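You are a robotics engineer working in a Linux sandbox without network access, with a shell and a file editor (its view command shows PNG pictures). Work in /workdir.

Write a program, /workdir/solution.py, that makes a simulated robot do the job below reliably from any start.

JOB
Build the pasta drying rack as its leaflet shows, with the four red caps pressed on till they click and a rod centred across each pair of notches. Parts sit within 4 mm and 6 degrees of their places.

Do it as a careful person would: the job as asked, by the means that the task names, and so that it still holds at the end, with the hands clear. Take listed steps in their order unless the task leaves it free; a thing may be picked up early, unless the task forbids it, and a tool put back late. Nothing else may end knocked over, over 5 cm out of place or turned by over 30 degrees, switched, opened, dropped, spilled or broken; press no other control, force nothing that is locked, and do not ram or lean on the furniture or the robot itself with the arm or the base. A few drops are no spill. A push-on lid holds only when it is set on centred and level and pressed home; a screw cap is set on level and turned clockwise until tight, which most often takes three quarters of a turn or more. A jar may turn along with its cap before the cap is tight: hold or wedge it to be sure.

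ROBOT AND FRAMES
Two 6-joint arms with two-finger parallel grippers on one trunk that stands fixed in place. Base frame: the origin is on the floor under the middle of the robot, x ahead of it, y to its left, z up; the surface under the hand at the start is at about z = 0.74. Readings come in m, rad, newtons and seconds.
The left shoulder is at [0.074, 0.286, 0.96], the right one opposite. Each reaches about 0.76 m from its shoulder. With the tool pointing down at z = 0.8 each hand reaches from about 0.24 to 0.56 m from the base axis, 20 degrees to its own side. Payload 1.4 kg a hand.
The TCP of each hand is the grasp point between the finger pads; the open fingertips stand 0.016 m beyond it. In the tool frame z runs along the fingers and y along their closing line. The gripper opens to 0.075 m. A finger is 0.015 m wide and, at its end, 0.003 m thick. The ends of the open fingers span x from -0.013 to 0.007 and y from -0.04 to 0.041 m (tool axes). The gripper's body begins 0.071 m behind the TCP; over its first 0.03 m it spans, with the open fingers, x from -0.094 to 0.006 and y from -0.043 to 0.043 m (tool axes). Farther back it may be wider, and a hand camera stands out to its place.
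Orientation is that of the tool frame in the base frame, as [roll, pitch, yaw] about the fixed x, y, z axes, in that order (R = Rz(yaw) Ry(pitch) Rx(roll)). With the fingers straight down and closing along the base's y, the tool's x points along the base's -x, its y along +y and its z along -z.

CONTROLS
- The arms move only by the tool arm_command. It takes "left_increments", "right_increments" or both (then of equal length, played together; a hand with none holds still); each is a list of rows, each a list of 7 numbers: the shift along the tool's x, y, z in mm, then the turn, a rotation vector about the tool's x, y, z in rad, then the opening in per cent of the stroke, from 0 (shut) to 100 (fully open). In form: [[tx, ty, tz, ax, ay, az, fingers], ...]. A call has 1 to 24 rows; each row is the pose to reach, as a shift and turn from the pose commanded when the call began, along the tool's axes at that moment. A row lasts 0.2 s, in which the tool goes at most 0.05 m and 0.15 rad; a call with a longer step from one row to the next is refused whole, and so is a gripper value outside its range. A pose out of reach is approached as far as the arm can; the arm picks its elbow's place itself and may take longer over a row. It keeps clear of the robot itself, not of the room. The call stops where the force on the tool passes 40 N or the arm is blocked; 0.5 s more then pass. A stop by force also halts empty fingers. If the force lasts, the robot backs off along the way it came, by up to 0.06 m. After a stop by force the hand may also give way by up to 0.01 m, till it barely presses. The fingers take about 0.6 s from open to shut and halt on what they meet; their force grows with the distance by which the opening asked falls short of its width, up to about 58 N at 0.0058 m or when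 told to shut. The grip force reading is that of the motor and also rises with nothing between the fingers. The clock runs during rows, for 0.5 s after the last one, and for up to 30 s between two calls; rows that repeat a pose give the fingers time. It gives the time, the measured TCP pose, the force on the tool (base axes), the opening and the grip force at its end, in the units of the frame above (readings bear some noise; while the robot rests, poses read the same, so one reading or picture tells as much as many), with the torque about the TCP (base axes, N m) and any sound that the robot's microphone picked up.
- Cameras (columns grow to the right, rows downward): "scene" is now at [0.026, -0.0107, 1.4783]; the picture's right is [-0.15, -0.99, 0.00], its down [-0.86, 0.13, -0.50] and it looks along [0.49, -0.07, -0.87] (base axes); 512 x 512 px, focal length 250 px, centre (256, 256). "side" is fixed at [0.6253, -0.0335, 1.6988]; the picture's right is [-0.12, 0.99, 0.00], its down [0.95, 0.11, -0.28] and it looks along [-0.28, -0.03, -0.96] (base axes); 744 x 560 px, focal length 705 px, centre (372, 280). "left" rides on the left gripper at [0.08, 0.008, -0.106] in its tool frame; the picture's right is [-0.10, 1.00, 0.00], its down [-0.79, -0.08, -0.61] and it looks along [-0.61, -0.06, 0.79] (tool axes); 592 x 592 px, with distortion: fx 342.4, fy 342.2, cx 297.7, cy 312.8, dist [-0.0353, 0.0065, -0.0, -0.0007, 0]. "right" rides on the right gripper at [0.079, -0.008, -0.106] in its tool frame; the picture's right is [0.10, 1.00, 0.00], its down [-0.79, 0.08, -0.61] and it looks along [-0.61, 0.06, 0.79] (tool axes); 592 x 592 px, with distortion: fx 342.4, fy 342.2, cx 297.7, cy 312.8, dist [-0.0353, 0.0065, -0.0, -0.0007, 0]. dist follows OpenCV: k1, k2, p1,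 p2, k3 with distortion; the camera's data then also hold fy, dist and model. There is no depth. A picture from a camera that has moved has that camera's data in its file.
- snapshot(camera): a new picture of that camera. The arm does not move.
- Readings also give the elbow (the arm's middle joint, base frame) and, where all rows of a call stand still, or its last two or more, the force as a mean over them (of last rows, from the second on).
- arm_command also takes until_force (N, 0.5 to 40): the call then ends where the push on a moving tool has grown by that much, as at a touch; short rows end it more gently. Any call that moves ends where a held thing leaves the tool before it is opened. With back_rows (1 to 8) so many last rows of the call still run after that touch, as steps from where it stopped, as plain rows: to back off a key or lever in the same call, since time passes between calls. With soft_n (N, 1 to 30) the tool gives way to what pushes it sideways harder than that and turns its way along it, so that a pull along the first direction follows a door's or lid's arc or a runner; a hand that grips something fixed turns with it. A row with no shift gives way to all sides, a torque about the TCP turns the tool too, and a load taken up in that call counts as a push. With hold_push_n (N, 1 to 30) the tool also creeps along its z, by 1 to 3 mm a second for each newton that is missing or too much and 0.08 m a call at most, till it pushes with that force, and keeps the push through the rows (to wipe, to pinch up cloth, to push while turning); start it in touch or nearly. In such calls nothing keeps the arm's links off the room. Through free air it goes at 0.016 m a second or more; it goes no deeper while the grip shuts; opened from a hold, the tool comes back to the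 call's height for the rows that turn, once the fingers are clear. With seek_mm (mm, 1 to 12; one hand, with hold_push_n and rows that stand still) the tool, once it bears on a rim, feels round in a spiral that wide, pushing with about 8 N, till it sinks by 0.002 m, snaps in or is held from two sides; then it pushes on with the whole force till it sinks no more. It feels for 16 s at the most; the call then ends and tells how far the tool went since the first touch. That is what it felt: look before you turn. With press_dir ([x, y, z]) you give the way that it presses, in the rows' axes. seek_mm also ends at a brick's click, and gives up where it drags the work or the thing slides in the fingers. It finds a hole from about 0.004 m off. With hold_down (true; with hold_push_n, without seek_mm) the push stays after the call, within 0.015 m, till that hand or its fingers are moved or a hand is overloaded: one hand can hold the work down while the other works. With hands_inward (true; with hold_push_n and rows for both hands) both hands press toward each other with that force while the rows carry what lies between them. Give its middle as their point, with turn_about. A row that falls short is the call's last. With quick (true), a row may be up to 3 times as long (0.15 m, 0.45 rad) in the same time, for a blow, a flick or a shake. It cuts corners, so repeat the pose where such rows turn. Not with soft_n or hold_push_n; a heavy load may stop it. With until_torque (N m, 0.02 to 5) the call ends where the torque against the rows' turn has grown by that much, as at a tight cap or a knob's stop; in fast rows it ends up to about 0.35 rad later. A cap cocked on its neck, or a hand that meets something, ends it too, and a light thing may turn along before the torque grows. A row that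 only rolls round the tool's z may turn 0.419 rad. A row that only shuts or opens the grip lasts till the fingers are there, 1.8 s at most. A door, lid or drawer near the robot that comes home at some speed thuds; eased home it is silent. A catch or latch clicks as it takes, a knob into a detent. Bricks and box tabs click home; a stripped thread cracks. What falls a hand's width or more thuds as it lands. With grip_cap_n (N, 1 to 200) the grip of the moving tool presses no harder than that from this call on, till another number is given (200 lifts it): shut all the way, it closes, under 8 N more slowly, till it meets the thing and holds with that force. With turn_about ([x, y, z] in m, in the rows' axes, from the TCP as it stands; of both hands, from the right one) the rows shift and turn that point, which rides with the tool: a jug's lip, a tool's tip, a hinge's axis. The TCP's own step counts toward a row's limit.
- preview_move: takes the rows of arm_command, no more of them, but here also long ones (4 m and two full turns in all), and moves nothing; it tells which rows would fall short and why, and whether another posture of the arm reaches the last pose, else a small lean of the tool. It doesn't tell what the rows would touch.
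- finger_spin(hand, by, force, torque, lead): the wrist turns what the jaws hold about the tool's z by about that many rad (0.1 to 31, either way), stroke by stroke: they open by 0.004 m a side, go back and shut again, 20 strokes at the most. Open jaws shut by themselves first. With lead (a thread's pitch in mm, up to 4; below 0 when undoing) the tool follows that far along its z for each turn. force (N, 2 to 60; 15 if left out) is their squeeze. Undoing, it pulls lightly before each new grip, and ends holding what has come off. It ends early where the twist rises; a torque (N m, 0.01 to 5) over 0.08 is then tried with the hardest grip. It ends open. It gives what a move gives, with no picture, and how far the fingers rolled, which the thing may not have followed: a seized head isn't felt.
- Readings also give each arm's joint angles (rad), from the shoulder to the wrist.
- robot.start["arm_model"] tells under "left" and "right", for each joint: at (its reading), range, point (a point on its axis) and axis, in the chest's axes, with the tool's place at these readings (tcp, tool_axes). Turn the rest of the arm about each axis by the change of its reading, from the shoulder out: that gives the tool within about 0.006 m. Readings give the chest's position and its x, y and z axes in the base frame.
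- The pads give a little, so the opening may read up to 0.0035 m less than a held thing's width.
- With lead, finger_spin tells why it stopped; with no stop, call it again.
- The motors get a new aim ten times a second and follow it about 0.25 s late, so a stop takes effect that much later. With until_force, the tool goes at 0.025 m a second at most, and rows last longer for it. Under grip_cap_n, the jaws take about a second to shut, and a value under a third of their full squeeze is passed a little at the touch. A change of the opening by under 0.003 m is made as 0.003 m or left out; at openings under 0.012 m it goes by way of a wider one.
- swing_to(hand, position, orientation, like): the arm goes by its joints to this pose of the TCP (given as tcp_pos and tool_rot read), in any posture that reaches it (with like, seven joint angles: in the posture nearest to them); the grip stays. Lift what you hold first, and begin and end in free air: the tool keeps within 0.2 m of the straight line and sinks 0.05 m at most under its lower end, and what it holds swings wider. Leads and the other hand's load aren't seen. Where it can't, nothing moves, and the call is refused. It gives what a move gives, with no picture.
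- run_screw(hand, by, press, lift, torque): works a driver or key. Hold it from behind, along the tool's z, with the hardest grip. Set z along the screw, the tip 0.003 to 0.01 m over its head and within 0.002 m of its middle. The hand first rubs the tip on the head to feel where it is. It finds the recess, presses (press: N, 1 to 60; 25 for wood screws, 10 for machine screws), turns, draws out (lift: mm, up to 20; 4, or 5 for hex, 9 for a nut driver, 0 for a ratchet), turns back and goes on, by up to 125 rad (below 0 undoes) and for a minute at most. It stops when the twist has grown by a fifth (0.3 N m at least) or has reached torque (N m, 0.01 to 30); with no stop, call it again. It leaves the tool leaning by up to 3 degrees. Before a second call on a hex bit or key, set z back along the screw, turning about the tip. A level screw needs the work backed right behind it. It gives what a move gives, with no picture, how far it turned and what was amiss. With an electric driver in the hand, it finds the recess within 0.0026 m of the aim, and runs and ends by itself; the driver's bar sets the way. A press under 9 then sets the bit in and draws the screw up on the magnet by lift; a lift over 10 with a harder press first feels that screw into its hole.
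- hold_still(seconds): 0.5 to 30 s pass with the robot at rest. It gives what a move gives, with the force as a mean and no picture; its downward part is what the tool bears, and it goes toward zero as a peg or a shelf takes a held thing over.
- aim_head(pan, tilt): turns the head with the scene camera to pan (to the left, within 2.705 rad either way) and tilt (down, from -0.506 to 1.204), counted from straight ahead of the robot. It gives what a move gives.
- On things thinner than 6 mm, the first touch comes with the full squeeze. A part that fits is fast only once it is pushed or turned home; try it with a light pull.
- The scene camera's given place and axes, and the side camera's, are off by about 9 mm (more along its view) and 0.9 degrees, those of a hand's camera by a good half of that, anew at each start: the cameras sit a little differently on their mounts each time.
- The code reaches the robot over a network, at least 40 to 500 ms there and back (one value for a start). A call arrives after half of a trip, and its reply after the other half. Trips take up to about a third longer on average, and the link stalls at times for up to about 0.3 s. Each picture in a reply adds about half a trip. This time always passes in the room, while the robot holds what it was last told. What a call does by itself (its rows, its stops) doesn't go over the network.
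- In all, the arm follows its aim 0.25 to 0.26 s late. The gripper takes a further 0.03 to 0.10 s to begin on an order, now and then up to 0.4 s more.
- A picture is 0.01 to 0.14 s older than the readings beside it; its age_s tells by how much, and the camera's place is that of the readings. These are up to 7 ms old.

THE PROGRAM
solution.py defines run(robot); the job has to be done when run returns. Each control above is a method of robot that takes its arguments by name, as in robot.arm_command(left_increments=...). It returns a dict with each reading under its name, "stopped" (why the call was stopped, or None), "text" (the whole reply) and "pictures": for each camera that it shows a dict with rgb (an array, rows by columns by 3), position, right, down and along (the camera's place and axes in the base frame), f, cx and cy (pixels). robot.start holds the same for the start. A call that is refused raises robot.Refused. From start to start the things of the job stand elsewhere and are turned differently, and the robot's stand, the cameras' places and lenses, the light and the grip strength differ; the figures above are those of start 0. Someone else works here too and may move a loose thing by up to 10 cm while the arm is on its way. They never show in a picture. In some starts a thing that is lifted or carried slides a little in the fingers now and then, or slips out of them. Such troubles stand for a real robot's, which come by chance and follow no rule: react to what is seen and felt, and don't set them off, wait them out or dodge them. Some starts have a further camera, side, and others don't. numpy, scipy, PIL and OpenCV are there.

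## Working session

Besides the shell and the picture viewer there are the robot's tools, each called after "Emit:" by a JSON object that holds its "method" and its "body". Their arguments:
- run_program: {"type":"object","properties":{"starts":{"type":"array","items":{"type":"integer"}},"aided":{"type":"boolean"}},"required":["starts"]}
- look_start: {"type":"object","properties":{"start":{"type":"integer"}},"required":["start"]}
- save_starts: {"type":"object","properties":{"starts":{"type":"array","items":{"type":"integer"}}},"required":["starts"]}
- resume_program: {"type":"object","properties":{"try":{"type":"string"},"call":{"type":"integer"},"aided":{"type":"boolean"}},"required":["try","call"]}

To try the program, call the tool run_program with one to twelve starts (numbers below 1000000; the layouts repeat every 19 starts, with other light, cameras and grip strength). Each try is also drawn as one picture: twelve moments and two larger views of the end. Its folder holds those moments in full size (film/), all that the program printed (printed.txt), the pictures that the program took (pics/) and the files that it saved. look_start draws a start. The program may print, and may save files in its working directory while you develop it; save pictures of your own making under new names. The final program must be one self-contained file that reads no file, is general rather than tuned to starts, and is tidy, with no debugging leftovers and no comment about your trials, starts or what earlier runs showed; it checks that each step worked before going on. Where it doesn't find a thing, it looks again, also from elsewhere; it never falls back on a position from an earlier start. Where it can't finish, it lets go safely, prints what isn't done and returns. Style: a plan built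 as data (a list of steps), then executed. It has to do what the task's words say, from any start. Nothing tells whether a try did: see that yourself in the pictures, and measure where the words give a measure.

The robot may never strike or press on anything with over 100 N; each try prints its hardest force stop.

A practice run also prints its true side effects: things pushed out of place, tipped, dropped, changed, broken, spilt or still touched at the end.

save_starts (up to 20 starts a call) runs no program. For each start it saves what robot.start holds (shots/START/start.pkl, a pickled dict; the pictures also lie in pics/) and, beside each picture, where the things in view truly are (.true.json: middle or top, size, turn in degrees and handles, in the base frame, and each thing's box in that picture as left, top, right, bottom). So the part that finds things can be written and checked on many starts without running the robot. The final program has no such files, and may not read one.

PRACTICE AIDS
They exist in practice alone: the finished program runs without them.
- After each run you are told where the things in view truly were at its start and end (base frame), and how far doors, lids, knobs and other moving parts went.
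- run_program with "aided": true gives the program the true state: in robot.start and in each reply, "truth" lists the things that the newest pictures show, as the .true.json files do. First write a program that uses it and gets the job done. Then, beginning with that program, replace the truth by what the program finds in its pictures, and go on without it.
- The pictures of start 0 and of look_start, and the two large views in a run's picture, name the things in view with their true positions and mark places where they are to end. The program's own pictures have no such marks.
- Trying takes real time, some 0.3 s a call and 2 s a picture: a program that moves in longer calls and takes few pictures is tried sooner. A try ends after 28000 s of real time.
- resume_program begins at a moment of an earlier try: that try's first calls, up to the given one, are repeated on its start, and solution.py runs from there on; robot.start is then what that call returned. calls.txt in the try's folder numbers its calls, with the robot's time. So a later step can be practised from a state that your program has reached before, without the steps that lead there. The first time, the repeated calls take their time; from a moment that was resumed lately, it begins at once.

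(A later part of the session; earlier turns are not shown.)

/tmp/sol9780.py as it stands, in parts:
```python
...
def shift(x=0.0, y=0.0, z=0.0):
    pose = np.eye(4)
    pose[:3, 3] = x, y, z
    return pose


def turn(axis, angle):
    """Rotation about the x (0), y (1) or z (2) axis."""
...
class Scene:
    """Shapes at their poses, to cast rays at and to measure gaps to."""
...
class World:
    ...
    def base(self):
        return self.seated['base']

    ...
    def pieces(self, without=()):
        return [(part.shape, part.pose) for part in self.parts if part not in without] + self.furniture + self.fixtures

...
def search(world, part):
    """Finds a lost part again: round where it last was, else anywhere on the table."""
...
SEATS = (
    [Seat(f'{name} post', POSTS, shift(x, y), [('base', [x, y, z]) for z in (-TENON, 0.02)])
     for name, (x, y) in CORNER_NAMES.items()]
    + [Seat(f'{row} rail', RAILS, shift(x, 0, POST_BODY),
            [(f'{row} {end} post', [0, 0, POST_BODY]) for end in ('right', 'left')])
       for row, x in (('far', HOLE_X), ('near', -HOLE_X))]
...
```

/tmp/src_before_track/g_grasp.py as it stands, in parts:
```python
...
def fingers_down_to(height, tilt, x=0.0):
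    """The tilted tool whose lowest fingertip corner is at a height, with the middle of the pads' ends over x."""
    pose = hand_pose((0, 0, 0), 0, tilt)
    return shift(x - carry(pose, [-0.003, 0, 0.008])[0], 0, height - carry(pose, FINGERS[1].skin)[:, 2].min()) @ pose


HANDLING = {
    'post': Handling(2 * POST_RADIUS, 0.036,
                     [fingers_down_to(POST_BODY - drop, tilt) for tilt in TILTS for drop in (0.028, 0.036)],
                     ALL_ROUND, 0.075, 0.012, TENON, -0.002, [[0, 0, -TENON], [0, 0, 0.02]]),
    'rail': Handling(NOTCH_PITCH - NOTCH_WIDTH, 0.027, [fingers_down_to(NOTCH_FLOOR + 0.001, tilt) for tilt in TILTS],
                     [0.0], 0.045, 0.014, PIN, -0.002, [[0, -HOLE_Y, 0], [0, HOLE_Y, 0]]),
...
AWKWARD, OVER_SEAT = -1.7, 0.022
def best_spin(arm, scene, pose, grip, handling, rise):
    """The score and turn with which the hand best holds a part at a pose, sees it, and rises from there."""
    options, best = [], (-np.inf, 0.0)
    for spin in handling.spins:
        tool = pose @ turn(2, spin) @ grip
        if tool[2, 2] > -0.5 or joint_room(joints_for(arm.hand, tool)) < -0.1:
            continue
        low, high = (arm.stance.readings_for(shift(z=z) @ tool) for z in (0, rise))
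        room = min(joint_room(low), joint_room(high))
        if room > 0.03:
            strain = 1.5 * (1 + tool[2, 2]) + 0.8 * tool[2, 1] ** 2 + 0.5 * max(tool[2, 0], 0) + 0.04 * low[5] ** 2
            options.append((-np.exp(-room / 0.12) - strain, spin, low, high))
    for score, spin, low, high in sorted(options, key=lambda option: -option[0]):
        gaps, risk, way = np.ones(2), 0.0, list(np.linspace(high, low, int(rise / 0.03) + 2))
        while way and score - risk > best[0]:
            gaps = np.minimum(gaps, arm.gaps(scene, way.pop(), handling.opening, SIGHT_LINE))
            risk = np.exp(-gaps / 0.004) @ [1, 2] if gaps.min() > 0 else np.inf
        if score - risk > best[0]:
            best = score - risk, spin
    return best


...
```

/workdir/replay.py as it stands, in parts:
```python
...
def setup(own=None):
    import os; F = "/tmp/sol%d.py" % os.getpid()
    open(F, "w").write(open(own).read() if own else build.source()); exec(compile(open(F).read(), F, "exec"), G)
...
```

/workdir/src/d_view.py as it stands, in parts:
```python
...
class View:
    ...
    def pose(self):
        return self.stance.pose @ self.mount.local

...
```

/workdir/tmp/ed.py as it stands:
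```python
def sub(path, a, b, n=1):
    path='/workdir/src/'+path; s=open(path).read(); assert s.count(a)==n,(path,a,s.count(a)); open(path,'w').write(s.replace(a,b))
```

```bash
cd /workdir && cat src/y_steps.py src/z_plan.py src/x_dev.py src/zz_dev.py; cat build.py
```

```text
# ---------------------------------------------------------------- the steps

# A seat has its part's pose on the base and, for each key point of the part, the thing and the point that it meets.
Seat = namedtuple('Seat', 'name kind place marks')
CORNER_NAMES = dict(zip(('far left', 'far right', 'near left', 'near right'), CORNERS))
SEATS = (
    [Seat(f'{name} post', POSTS, shift(x, y), [('base', [x, y, z]) for z in (-TENON, 0.02)])
     for name, (x, y) in CORNER_NAMES.items()]
    + [Seat(f'{row} rail', RAILS, shift(x, 0, POST_BODY),
            [(f'{row} {end} post', [0, 0, POST_BODY]) for end in ('right', 'left')])
       for row, x in (('far', HOLE_X), ('near', -HOLE_X))]
    + [Seat(f'{name} cap', CAPS, shift(x, y, POST_BODY + RAIL_HEIGHT),
            [(f'{name} post', [0, 0, POST_BODY + RAIL_HEIGHT + z]) for z in (0, 0.01)])
       for name, (x, y) in CORNER_NAMES.items()]
    + [Seat(f'rod {number}', RODS, shift(0, y, POST_BODY + NOTCH_FLOOR + ROD_RADIUS) @ turn(1, np.pi / 2),
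            [(f'{row} rail', [0, y, NOTCH_FLOOR + ROD_RADIUS]) for row in ('near', 'far')])
       for number, y in enumerate(NOTCHES, 1)])


def seats_for(kind):
    return [seat for seat in SEATS if seat.kind is kind]


def loose(world, kind):
    return [part for part in world.all(kind) if not part.seat]


def on_rack(world, part):
    x, y, z = carry(inverse(world.base.pose), part.pose[:3, 3])
    return abs(x) < 0.1 and abs(y) < 0.14 and (z > 0.1 or part.kind is POSTS)


def seat_holds(world, pieces, seat):
    """How much worse than the best one each arm and grip is for a seat."""
    rise = HANDLING[seat.kind.name].depth + OVER_SEAT
    scores = holds(world, pieces, seat.kind, world.base.pose @ seat.place, rise)[0]
    return scores - max(scores.max(), -9)


def foresee(world, seat, without):
    """The pieces that will stand about when it comes to a seat, but for the rails that lie loose now."""
    filled = itertools.takewhile(lambda other: other is not seat and other.kind is not CAPS, SEATS)
    return world.pieces(world.all(POSTS) + world.all(RAILS) + [without]) + [
        (other.kind.shape, world.base.pose @ other.place) for other in filled]


def within_reach(world, part, later, there, rise=None):
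    here = holds(world, later + [(part.shape, part.pose)], part.kind, part.pose, rise)
    return choose_grasp(world, part, here, there).score > AWKWARD


def lay_over(world, part, later, there, spots=None):
    """Moves a part to a spot from which it is more easily taken on. Tells whether there was such a spot."""
    now = world.pieces([part])
    _, choice, spot = choose_layover(world, part, spots or free_spots(world, now, part.kind), now, later, there)
    if not choice or np.linalg.norm((spot - part.pose)[:3, 3]) < 0.01:
        return False
    note(' layover', describe(choice), mm(spot[:3, 3]))  #dev
    take_hold(*choice[1:])
    lift(choice.arm)
    lay_down(choice.arm, spot)
    return True


def put_back(world):
    for arm in world.arms.values():
        if arm.load:
            lay_down(arm, arm.load.origin)


def clear_caps(world):
    """Fetches the caps that the rack would stand in the way of."""
    put_back(world)
    seat = seats_for(CAPS)[-1]
    for cap in loose(world, CAPS):
        later = foresee(world, seat, cap)
        there = seat_holds(world, later, seat)
        if not within_reach(world, cap, later, there, 0.15):
            lay_over(world, cap, later, there)


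def clear_rails(world):
    """Moves the rails out from under the trunk, if the posts would stand in the way of doing that later."""
    put_back(world)
    first, second = sorted(loose(world, RAILS), key=lambda rail: -rail.pose[0, 3])
    laters = [foresee(world, seat, None) for seat in seats_for(RAILS)]
    far, near = ((later, seat_holds(world, later, seat)) for later, seat in zip(laters, seats_for(RAILS)))
    if within_reach(world, first, *far) and (within_reach(world, second, *near) or choose_layover(
            world, second, free_spots(world, laters[1], RAILS), laters[1], *near)[0] > 2 * AWKWARD):
        return
    if first.pose[2, 3] < TABLE_Z + BASE_HEIGHT / 2:
        lay_over(world, first, *far, [world.base.pose @ shift(x) for x in (0, -0.015)])
    for _ in range(3):
        if within_reach(world, second, *near) or not lay_over(world, second, *near):
            break


def choose_part(world, seat):
    """The best grasp of a loose part for a seat. One that lies on the rack comes first, one out of reach is moved."""
    for _ in range(3):
        pieces, parts = world.pieces(), loose(world, seat.kind)
        astray = [part for part in parts if on_rack(world, part)]
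        astray = [part for part in astray if has_entered(world, part, seat)] or astray
        parts, there = astray or parts, seat_holds(world, world.pieces(astray), seat)
        choices = [choose_grasp(world, part, holds(world, pieces, part.kind, part.pose), there) for part in parts]
        choices.sort(key=lambda choice: -choice.score)
        if choices[0].score > AWKWARD or seat.kind not in (RAILS, CAPS) or not any(
                lay_over(world, choice.part, world.pieces([choice.part]), there) for choice in choices):
            break
    if choices[0].score == -np.inf:
        raise Trouble(f'no arm can bring a {seat.kind.name} there')
    note(' choice', describe(choices[0]))  #dev
    return choices[0]


def fit_part(world, seat):
    """Sets a part in a seat: the one in hand, the one that is there already, or the handiest loose one."""
    if seat.name in world.seated:
        return
    for part in loose(world, seat.kind):
        if not part.parent or part.parent is world.base:
            if has_entered(world, part, seat) and sits_right(world, part, seat):
                return note_seated(world, part, seat)
    arm = next((arm for arm in world.arms.values() if arm.load), None)
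    if not arm:
        _, arm, part, grip, spin = choose_part(world, seat)
        take_hold(arm, part, grip, spin)
        if not has_entered(world, part, seat):
            lift(arm)
    fitting = Fitting(arm, seat)
    if not fitting.is_in():
        fitting.approach()
        fitting.enter()
    fitting.finish()


def check_rack(world):
    """Looks the caps and rods over from several sides, after fitting again those that an earlier look found amiss."""
    seats = seats_for(CAPS) + seats_for(RODS)
    for seat in seats:
        fit_part(world, seat)
    views = [view for arm in world.arms.values() for view in look_at(arm, [(world.base.pose[:2, 3], 2)])]
    allow_play(world)
    for view in views:
        see_rack(world, view)
    for seat in seats:
        part = world.seated[seat.name]
        seen = world.agreement(views, part) > 0.4
        note('  check', seat.name, world.agreement(views, part), mm(seat_misses(world, part, seat)))  #dev
        if not seen or part.kind is RODS and not sits_right(world, part, seat):
            world.seated.pop(seat.name).seat = None
        if not seen:
            world.lose(part)
    truth_check(world)  #dev
    amiss = [seat.name for seat in seats if seat.name not in world.seated]
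    if amiss:
        raise Trouble(f'not in place: {", ".join(amiss)}')


def withdraw(world):
    """Puts down what the hands hold and takes them out of the way."""
    put_back(world)
    for arm in world.arms.values():
        arm.rest()

# ---------------------------------------------------------------- the plan

Step = namedtuple('Step', 'text action arguments attempts')


def make_plan():
    return [Step('find the parts', survey, (), 3),
            Step('bring the caps within reach', clear_caps, (), 4),
            Step('bring the rails within reach', clear_rails, (), 4),
            *(Step(f'fit the {seat.name}', fit_part, (seat,), 5) for seat in SEATS),
            Step('check the rack', check_rack, (), 4),
            Step('take the hands away', withdraw, (), 3)]


def wake(robot):
    """The world with both arms in it, each lifted a little and told where it is."""
    world = World()
    world.arms = {hand: Arm(robot, world, hand) for hand in SIDE}
    for arm in world.arms.values():
        arm.swing(arm.q - [0, 0.2, 0, 0, 0, 0])
    return world


def recover(world):
    """After trouble: notes what has left the fingers, draws the empty hands up, and finds what is lost."""
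    for arm in world.arms.values():
        if arm.emptied:
            world.lose(arm.load)
            arm.load = None
        if not arm.load and not arm.resting:
            arm.draw_up()
    for part in list(world.lost):
        search(world, part)


def carry_out(robot, world, step):
    for arm in world.arms.values():
        arm.snags.clear()
    for attempt in range(step.attempts):
        try:
            if attempt:
                recover(world)
            step.action(world, *step.arguments)
            return True
        except (Trouble, robot.Refused) as trouble:
            print(f'{step.text}: {trouble}')
            note('TROUBLE', step.text, trouble)  #dev
    return False


def run(robot):
    robot = Recorder(robot)  #dev
    plan = make_plan()
    world = wake(robot) if not RESUME else None
    for number, step in enumerate(plan):
        if RESUME and number < RESUME[1]: continue  #dev
        world = checkpoint(robot, world, number, step)  #dev
        if not carry_out(robot, world, step):
            print('Not done:', '; '.join(left.text for left in plan[number:]))
            world.lost.clear()
            carry_out(robot, world, plan[-1])
            break
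    checkpoint(robot, world, len(plan), None)  #dev

import pickle, time, os, io, sys, traceback
np.set_printoptions(precision=4, suppress=True, linewidth=220)
RESUME = None
STOP_AT = 99
NOTES = []
VERBOSE = int(os.environ.get("V", 0))
class Recorder:
    current = None
    def __init__(self, robot):
        self.robot, self.start, self.Refused, self.log = robot, robot.start, robot.Refused, []
        self.count = 0; self.offline = type(robot).__name__ == 'Replay'
        self.keep('start', {}, robot.start); Recorder.current = self; self.last = robot.start; self.truth = robot.start.get('truth')
    def keep(self, name, args, r):
        d = {k: v for k, v in r.items() if k != 'pictures'}
        d['pics'] = {c: {k: v for k, v in p.items() if k != 'rgb'} for c, p in r.get('pictures', {}).items()}
        self.log.append((name, args, d))
    def __getattr__(self, name):
        def call(**args):
            r = getattr(self.robot, name)(**args); self.keep(name, args, r); self.count += 1; self.last = r
            self.truth = r.get('truth', self.truth)
            return r
        return call
def note(*a):
    def f(x):
        if isinstance(x, (float, np.floating)): return '%.4g' % x
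        return str(x)
    line = '[%d] ' % (Recorder.current.count if Recorder.current else 0) + ' '.join(map(f, a))
    NOTES.append(line)
    if Recorder.current.offline: print(line, flush=True)
def describe(c): return '%s %.2f %s tilt %d spin %.2f' % (c.arm.hand, c.score, mm(c.part.pose[:3, 3]), round(np.degrees(np.arctan2((c.part.kind.rest @ c.grip)[0, 2], -(c.part.kind.rest @ c.grip)[2, 2]))), c.spin) + (' end' if c.part.kind is RODS and c.grip[2, 3] < -0.05 else '')
def mm(v): return (np.asarray(v) * 1000).round(1).tolist()
def named():
    g = globals(); out = {k: v for k, v in g.items() if isinstance(v, (Shape, Kind, Seat)) or (isinstance(v, type) and v.__module__ == Shape.__module__)}
    out.update({'SEAT%d' % k: s for k, s in enumerate(SEATS)}); out.update({'FINGER%d' % s: FINGERS[s] for s in FINGERS}); return out
def flush(robot):
    if robot.offline: return
    open('notes.txt', 'w').write('\n'.join(NOTES) + '\n'); pickle.dump(robot.log, open('log.pkl', 'wb'))
class Halt(BaseException): pass
def checkpoint(robot, world, number, step):
    names = named()
    if world is None:
        class U(pickle.Unpickler):
            def persistent_load(self, k): return robot if k == 'robot' else names[k]
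        world, count = U(open(RESUME[0], 'rb')).load(); robot.count = count
        for a in world.arms.values(): a.__dict__.setdefault('clicked', False); a.__dict__.setdefault('snags', [])
        for shape, _ in world.furniture: shape.corners = np.vstack([s.corners for s in shape.solids])
    note('=====', number, step.text if step else 'end', 'clock', [l[2]['clock'] for l in robot.log if 'clock' in l[2]][-1], 'cpu', time.process_time())
    if not robot.offline:
        ids = {id(v): k for k, v in names.items()}; ids[id(robot)] = 'robot'
        class P(pickle.Pickler):
            def persistent_id(self, o): return ids.get(id(o))
        with open('state%02d.pkl' % number, 'wb') as f: P(f).dump((world, robot.count))
    flush(robot)
    if number >= STOP_AT: raise Halt()
    return world

def truth_check(world, parts=None):
    T = Recorder.current.truth
    if not T: return
    T = T['things'] if isinstance(T, dict) else T
    tb = [x for x in T if x['name'] == 'rack base']
    M = shift(*tb[0]['centre'][:2]) @ turn(2, np.radians((tb[0]['yaw'] + 180) % 180 - 90)) @ BASES.rest @ inverse(world.base.pose) if tb else np.eye(4)
    out = []
    for p in parts or world.parts[1:]:
        c = carry(M @ p.pose, [0, 0, {'post': 0.081, 'rod': 0, 'rail': 0.011, 'cap': 0.0105, 'base': -0.014}[p.kind.name]])
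        out.append(p.kind.name + str(mm(min([c - x['centre'] for x in T], key=np.linalg.norm))))
    note('truth', *out)

real_run = run
def run(robot):
    try:
        real_run(robot)
    except Halt:
        pass
    except Exception:
        note(traceback.format_exc()); print(traceback.format_exc()[-700:])
    flush(Recorder.current)
"""build.py [final] [resume=RUN:STEP] [stop=N] [out=file]"""
import glob, sys, re
def source(final=False):
    files = sorted(f for f in glob.glob('/workdir/src/*.py') if 'exp_common' not in f and not (final and f.endswith('_dev.py')))
    text = '\n'.join(open(f).read() for f in files)
    if final:
        text = ''.join(l for l in text.splitlines(True) if not l.rstrip().endswith('#dev'))
        text = text.replace(' if not RESUME else None', '')
    return text
if __name__ == '__main__':
    a = dict(x.split('=') if '=' in x else (x, 1) for x in sys.argv[1:])
    text = source('final' in a)
    if 'resume' in a:
        run, step = a['resume'].split(':'); path = '/workdir/runs/%s/state%02d.pkl' % (run, int(step))
        text = text.replace('RESUME = None', 'RESUME = (%r, %d)' % (path, int(step)))
        print([l for l in open('/workdir/runs/%s/notes.txt' % run) if '===== %d ' % int(step) in l])
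    if 'stop' in a: text = text.replace('STOP_AT = 99', 'STOP_AT = %s' % a['stop'])
    compile(text, 'solution.py', 'exec'); open(a.get('out', '/workdir/solution.py'), 'w').write(text); print(len(text.splitlines()), 'lines')
```

```bash
cd /workdir && ls runs | tr '\n' ' ' | fold -w 200; echo; grep -l "left the tool" runs/*/notes.txt; cat tmp/s.py; cat tmp/dd.sh; cat replay.py; cat tmp/d3.py
```

```text
002_start9 003_start9 004_start0 004_start19 004_start3 004_start8 005_start3 006_start3 007_start3 008_start0 008_start8 009_start0 010_start0 011_start0 012_start0 013_start0 014_start0 015_start0 0
16_start0 017_start0 018_start0 019_start0 020_start0 021_start0 022_start1 022_start2 022_start3 022_start4 022_start5 022_start6 023_start1 024_start3 025_start3 026_start3 027_start10 027_start11 0
27_start12 027_start13 027_start14 027_start15 027_start16 027_start17 027_start7 027_start8 028_start18 028_start8 028_start9 029_start38 029_start39 029_start40 029_start41 029_start44 029_start46 0
29_start47 029_start48 029_start50 029_start51 029_start55 029_start56 030_start51 099_start12 
runs/022_start3/notes.txt
runs/029_start40/notes.txt
"""s.py NNN : summary of the tries of a run"""
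import sys,glob,re,pickle,numpy as np
for pat in sys.argv[1:]:
  for d in sorted(glob.glob('/workdir/runs/%s*'%pat),key=lambda d:(d[:17],int(d.split('start')[-1]))):
    try: L=open(d+'/notes.txt').read().splitlines()
    except Exception: print(d,'no notes'); continue
    step=None; out=[]; ent={}; X={}
    for l in L:
        m=re.search(r'===== (\d+) .*clock ([\d.]+) cpu ([\d.]+)',l)
        if m: last=step; step=int(m.group(1)); clock=m.group(2),m.group(3); continue
        n=l.split(']')[0]+']'
        if 'entered' in l: ent[step]=ent.get(step,0)+1
        if re.search(r'rack \S*X',l): X[step]=X.get(step,0)+1
        if 'load False' in l: out.append('%d%s%s'%(step,n,' '.join(l.split()[1:3])))
        m=re.search(r'load True \[(.*?)\]',l)
        if m:
            v=np.array(eval(m.group(1)))
            if np.abs(v[:3]).max()>2.5 or np.abs(v[3:]).max()>45: out.append('%d%sslid%s'%(step,n,v.round().astype(int).tolist()))
        if 'layover' in l: out.append('%d%slay'%(step,n))
        if 'heard' in l and 'snap' not in l: out.append('%d%s%s'%(step,n,re.search(r'heard[^\']*',l).group(0)))
        if 'blocked' in l: out.append('%d%sblocked'%(step,n))
        if 'TROUBLE' in l: out.append('\n    %d%s'%(step,l[:170]))
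        if 'Traceback' in l: out.append('\n    EXC '+L[-2][:200])
    print(d.split('/')[-1],'last',last,'t',clock,'pecks',{k:v for k,v in ent.items() if v>1},'X',X,' '.join(out))
#!/bin/bash
# dd.sh args... : dry runs on two CPUs
export OMP_NUM_THREADS=1 OPENBLAS_NUM_THREADS=1
cd /workdir; printf '%s\n' "$@" | xargs -P 2 -n 1 python3 tmp/dry.py 2>&1 | grep -E "^[0-9]|Error" | sort -n
"""replay.py RUN [from step] [stop step] : runs the present source on the replies recorded in a run.  env OV=n1,n2 saves overlays"""
import sys, os, glob, json, pickle, cv2
sys.path.insert(0, '/workdir'); import build
G = {'__name__': 'sol'}
def setup(own=None):
    import os; F = "/tmp/sol%d.py" % os.getpid()
    open(F, "w").write(open(own).read() if own else build.source()); exec(compile(open(F).read(), F, "exec"), G)
class Replay:
    class Refused(Exception): pass
    def __init__(self, run):
        self.dir = '/workdir/runs/' + run; self.log = pickle.load(open(self.dir + '/log.pkl', 'rb'))
        self.files = sorted(glob.glob(self.dir + '/pics/*.png'), key=lambda f: int(os.path.basename(f).split('_')[0])); self.first = int(open(self.dir + '/notes.txt').readline().split(']')[0][1:]) if 'RESUME = None' not in open(self.dir + '/solution.py').read() else 0
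        snaps = [k for k, l in enumerate(self.log) if k and l[2]['pics']]; files = self.files[len(self.files) - len(snaps):]; self.file = dict(zip(snaps, files))
        self.start = self.reply(0)
    def reply(self, k):
        r = dict(self.log[k][2]); r['pictures'] = {c: dict(p) for c, p in r['pics'].items()}
        if k in self.file:
            for p in r['pictures'].values(): p['rgb'] = cv2.imread(self.file[k])[:, :, ::-1].copy()
        return r
    def __getattr__(self, name):
        def call(**a):
            k = G['Recorder'].current.count + 1 - self.first
            if k >= len(self.log) or self.log[k][0] != name: print('DIVERGED at', k + self.first, name); raise G['Halt']()
            return self.reply(k)
        return call
def overlay(W, view, parts=None, scale=2):
    np = G['np']; inverse, carry = G['inverse'], G['carry']
    im = cv2.resize((255 * (view.rgb[..., ::-1] / 255.) ** 0.6).astype('uint8'), None, fx=scale, fy=scale, interpolation=cv2.INTER_CUBIC)
    for p in parts or W.parts:
        rel = inverse(view.pose) @ p.pose; o = view.outline(p.shape, rel, W.surroundings(view, [p]))
        if not len(o.points): continue
        px = view.pixels(carry(rel, o.points)); off, st = view.edges(px, o.normals); c = view.parts_colours(px + o.normals * off[:, None], o) if hasattr(view, 'parts_colours') else (lambda a, b: (a > 0.2) | (b > 0.5))(*view.contrasts(px + o.normals * off[:, None], o, 2))
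        for a, e, s, k in zip(px, off, st, c):
            col = (0, 255, 0) if abs(e) < 0.8 and s > 2.5 and k > 0.2 else (255, 255, 0) if abs(e) < 0.8 and s > 2.5 else (255, 0, 255)
            cv2.circle(im, tuple(((a + 0.5) * scale * 16 - 8).astype(int)), int(14 * scale ** 0.3), col, -1, cv2.LINE_AA, 4)
    return im
def play(run, first=0, stop=99):
    if first: G['RESUME'] = ('/workdir/runs/%s/state%02d.pkl' % (run, first), first)
    else: G['RESUME'] = None
    G['STOP_AT'] = stop; G['run'](Replay(run))
def hook(wanted):
    track = G['World'].track
    def tracked(self, view, part, *a, **k):
        r = track(self, view, part, *a, **k); n = G['Recorder'].current.count
        if n in wanted: cv2.imwrite('/workdir/tmp/ov%d.png' % n, overlay(self, view, scale=int(os.environ.get('SC', 2))))
        return r
    G['World'].track = tracked
if __name__ == '__main__':
    setup('/workdir/runs/%s/solution.py' % sys.argv[1] if os.environ.get('OWN') else None)
    if os.environ.get('OV'): hook([int(x) for x in os.environ['OV'].split(',')])
    play(sys.argv[1], *map(int, sys.argv[2:]))
"""d3.py RUN step n : stops in the tracking of picture n and leaves W, view, parts, doubts"""
import sys,os; sys.path.insert(0,'/workdir'); import replay,cv2,numpy as np
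def at(run,step,n,own=True,which=0):
    replay.setup('/workdir/runs/%s/solution.py'%run if own else None); G=replay.G; n0=G['note']; G['note']=lambda *a:None
    tr=G['World'].track; got=[]
    def f(self,view,parts,*doubts):
        if G['Recorder'].current.count==n:
            got.append((self,view,parts,doubts))
            if len(got)>which: raise G['Halt']()
        return tr(self,view,parts,*doubts)
    G['World'].track=f; replay.play(run,step,step+1); G['World'].track=tr; G['note']=n0
    return (G,)+got[-1]
```

```bash
cd /workdir && cat > tmp/slides.py <<'E'
import glob,re,ast
for f in sorted(glob.glob('runs/02[5-9]*/notes.txt')):
    step='';ev=[];n=0
    for l in open(f):
        if '=====' in l: step=' '.join(l.split()[2:8]).split(' clock')[0]
        m=re.search(r'^\[(\d+)\]\s+load (\w+) (\[.*?\]) opening',l)
        if m:
            v=ast.literal_eval(m.group(3)); n+=1
            if max(map(abs,v[:3]))>3.5: ev.append((m.group(1),step,v[:3]))
        if 'left the tool' in l and 'TROUBLE' in l: ev.append(('OUT',step))
    print(f.split('/')[1],n,ev)
E
python3 tmp/slides.py | cut -c1-330
```

```text
025_start3 132 [('85', '3 fit the far left post', [6.2, 0.6, 7.6])]
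026_start3 67 []
027_start10 131 []
027_start11 156 [('601', '18 fit the rod 6', [3.6, 0.6, 3.6]), ('636', '18 fit the rod 6', [-1.2, -0.8, 3.9])]
027_start12 63 []
027_start13 142 [('556', '15 fit the rod 3', [2.4, 3.7, 1.3])]
027_start14 146 [('522', '14 fit the rod 2', [3.7, 0.2, 7.4])]
027_start15 169 []
027_start16 124 []
027_start17 45 []
027_start7 151 [('579', '15 fit the rod 3', [0.3, 0.3, 4.6])]
027_start8 0 []
028_start18 0 []
028_start8 0 []
028_start9 0 []
029_start38 126 []
029_start39 130 []
029_start40 139 [('OUT', '14 fit the rod 2')]
029_start41 249 []
029_start44 148 []
029_start46 320 []
029_start47 143 []
029_start48 153 []
029_start50 147 []
029_start51 0 []
029_start55 144 []
029_start56 178 []
```

```bash
cd /workdir && cp -r src /tmp/src_029 && cat > tmp/st.py <<'E'
"""load(run, step) -> G, W with the present source"""
import sys,os,pickle; sys.path.insert(0,'/workdir'); import replay,numpy as np
def load(run,step):
    if 'World' not in replay.G: replay.setup()
    G=replay.G; names=G['named']()
    class U(pickle.Unpickler):
        def persistent_load(self,k): return None if k=='robot' else names[k]
    W,c=U(open('/workdir/runs/%s/state%02d.pkl'%(run,step),'rb')).load()
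    G['note']=lambda *a:print(*a)
    return G,W
E
cat > tmp/lp.py <<'E'
import sys; sys.path.insert(0,'/workdir/tmp'); from st import *
import time
for run in ('029_start38','029_start41','029_start47'):
  for step in (3,4,5,6):
    G,W=load(run,step); globals().update({k:v for k,v in G.items() if not k.startswith('__')})
    seat=SEATS[step-3]; H=HANDLING['post']; sc=Scene(W.pieces())
    out=[]
    for sign,tilts in ((1,(-28,-20,-10,0)),(-1,(48,40,30,15,0))):
      for t in tilts:
        row=[]
        for h in (0.06,0.09,0.125):
            grip=shift(z=h)@turn(1,-sign*np.pi/2)@fingers_down_to(-0.0065,np.radians(t))
            r=[best_spin(a,sc,W.base.pose@seat.place,grip,H,H.depth+OVER_SEAT) for a in W.arms.values()]
            row.append('%5.1f/%5.1f'%(r[0][0],r[1][0]))
        out.append('%4d: '%(t+90*sign)+'  '.join(row))
    print(run,seat.name,W.base.pose[:2,3].round(2)); print('\n'.join(out))
E
python3 - <<'E'
import sys; sys.path.insert(0,'/workdir/tmp')
from ed import sub
sub('g_grasp.py',"if tool[2, 2] > -0.5 or","if tool[2, 2] > 0.05 or")
E
OMP_NUM_THREADS=1 python3 tmp/lp.py | paste - - - - - - - - - - | sed 's/\t/\n/g' | head -130
```

```text
<function run at 0x7fd8bfaba8e0> far left post [ 0.45 -0.07]
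  62:  -0.8/ -0.8   -0.8/ -0.8   -0.8/ -0.8
  70:  -1.1/ -1.1   -1.0/ -1.0   -1.0/ -1.0
  80:  -2.3/ -2.6   -1.3/ -1.3   -1.2/ -1.2
  90:  -inf/ -inf   -inf/ -inf   -1.6/ -1.6
 -42:  -0.9/ -1.1   -0.9/ -1.1   -1.0/ -1.2
 -50:  -1.1/ -1.3   -1.1/ -1.3   -1.2/ -1.3
 -60:  -1.5/ -1.9   -1.4/ -1.6   -1.4/ -1.6
 -75:  -inf/ -inf   -1.9/ -2.0   -1.8/ -1.9
 -90:  -inf/ -inf   -inf/ -inf   -inf/ -infTraceback (most recent call last):
  File "/workdir/tmp/lp.py", line 5, in <module>
    G,W=load(run,step); globals().update({k:v for k,v in G.items() if not k.startswith('__')})
        ~~~~^^^^^^^^^^
  File "/workdir/tmp/st.py", line 8, in load
    W,c=U(open('/workdir/runs/%s/state%02d.pkl'%(run,step),'rb')).load()
          ~~~~^^^^^^^^^^^^^^^^^^^^^^^^^^^^^^^^^^^^^^^^^^^^^^^^^^
FileNotFoundError: [Errno 2] No such file or directory: '/workdir/runs/<function run at 0x7fd8bfaba8e0>/state04.pkl'
```

```bash
cd /workdir && sed -i 's/for run in/for RUN in/; s/load(run,step)/load(RUN,step)/; s/print(run,/print(RUN,/; s/(-28,-20,-10,0)/(-24,-10)/; s/(48,40,30,15,0)/(44,30)/' tmp/lp.py && OMP_NUM_THREADS=1 python3 tmp/lp.py | paste - - - - - | cut -c1-250
```

```text
029_start38 far left post [ 0.45 -0.07]	  66:  -0.9/ -0.9   -0.9/ -0.9   -0.9/ -0.9	  80:  -2.3/ -2.6   -1.3/ -1.3   -1.2/ -1.2	 -46:  -1.0/ -1.2   -1.0/ -1.1   -1.1/ -1.2	 -60:  -1.5/ -1.9   -1.4/ -1.6   -1.4/ -1.6
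029_start38 far right post [ 0.45 -0.07]	  66:  -1.0/ -0.9   -0.9/ -0.9   -0.9/ -0.9	  80:  -inf/ -2.5   -1.4/ -1.4   -1.3/ -1.3	 -46:  -inf/ -1.0   -inf/ -1.0   -inf/ -1.0	 -60:  -inf/ -1.7   -inf/ -1.3   -inf/ -1.3
029_start38 near left post [ 0.45 -0.07]	  66:  -0.9/ -0.9   -0.9/ -0.9   -0.9/ -0.9	  80:  -2.6/ -2.1   -1.4/ -1.4   -1.3/ -1.3	 -46:  -0.9/ -1.0   -0.9/ -1.0   -0.9/ -1.0	 -60:  -1.4/ -1.5   -1.3/ -1.3   -1.3/ -1.3
029_start38 near right post [ 0.45 -0.07]	  66:  -0.9/ -0.9   -0.9/ -0.9   -0.9/ -0.9	  80:  -1.9/ -inf   -1.3/ -1.5   -1.2/ -1.3	 -46:  -3.1/ -0.9   -1.6/ -0.9   -1.6/ -0.9	 -60:  -1.7/ -1.4   -1.7/ -1.3   -1.9/ -1.3
029_start41 far left post [ 0.48 -0.04]	  66:  -0.9/ -1.0   -0.9/ -0.9   -0.9/ -0.9	  80:  -inf/ -2.0   -1.3/ -1.3   -1.2/ -1.2	 -46:  -1.1/ -1.5   -1.1/ -inf   -1.2/ -inf	 -60:  -1.5/ -2.2   -1.4/ -2.0   -1.5/ -inf
029_start41 far right post [ 0.48 -0.04]	  66:  -1.0/ -0.9   -0.9/ -0.9   -0.9/ -0.9	  80:  -2.4/ -2.8   -1.3/ -1.3   -1.3/ -1.3	 -46:  -inf/ -1.2   -inf/ -0.9   -inf/ -1.0	 -60:  -inf/ -inf   -inf/ -1.4   -inf/ -1.3
029_start41 near left post [ 0.48 -0.04]	  66:  -0.9/ -0.9   -0.9/ -0.9   -0.9/ -0.9	  80:  -1.9/ -1.8   -1.3/ -1.3   -1.3/ -1.2	 -46:  -0.9/ -1.1   -0.9/ -1.1   -1.0/ -1.1	 -60:  -1.4/ -1.4   -1.3/ -1.4   -1.3/ -1.5
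029_start41 near right post [ 0.48 -0.04]	  66:  -0.9/ -0.9   -0.9/ -0.9   -0.9/ -0.9	  80:  -1.9/ -2.0   -1.3/ -1.3   -1.2/ -1.3	 -46:  -1.4/ -0.9   -1.2/ -0.9   -1.1/ -0.9	 -60:  -1.7/ -1.4   -1.7/ -1.3   -2.0/ -1.3
029_start47 far left post [ 0.46 -0.03]	  66:  -0.9/ -0.9   -0.9/ -0.9   -0.9/ -0.9	  80:  -2.1/ -2.1   -1.4/ -1.4   -1.2/ -1.2	 -46:  -1.0/ -1.4   -1.0/ -1.4   -1.0/ -1.5	 -60:  -1.5/ -2.2   -1.4/ -1.8   -1.4/ -1.8
029_start47 far right post [ 0.46 -0.03]	  66:  -0.9/ -0.9   -0.9/ -0.9   -0.9/ -0.9	  80:  -inf/ -inf   -1.3/ -1.4   -1.2/ -1.3	 -46:  -inf/ -0.9   -inf/ -1.0   -inf/ -1.0	 -60:  -inf/ -1.7   -inf/ -1.3   -inf/ -1.3
029_start47 near left post [ 0.46 -0.03]	  66:  -0.9/ -0.9   -0.9/ -0.9   -0.9/ -0.9	  80:  -2.0/ -2.4   -1.3/ -1.4   -1.3/ -1.2	 -46:  -0.9/ -1.0   -0.9/ -1.0   -0.9/ -1.1	 -60:  -1.4/ -1.5   -1.3/ -1.4   -1.3/ -1.4
029_start47 near right post [ 0.46 -0.03]	  66:  -0.9/ -0.9   -0.9/ -0.9   -0.9/ -0.9	  80:  -2.3/ -2.5   -1.3/ -1.3   -1.2/ -1.3	 -46:  -1.2/ -0.9   -1.2/ -0.9   -1.2/ -0.9	 -60:  -1.8/ -1.4   -1.7/ -1.3   -1.7/ -1.3
```

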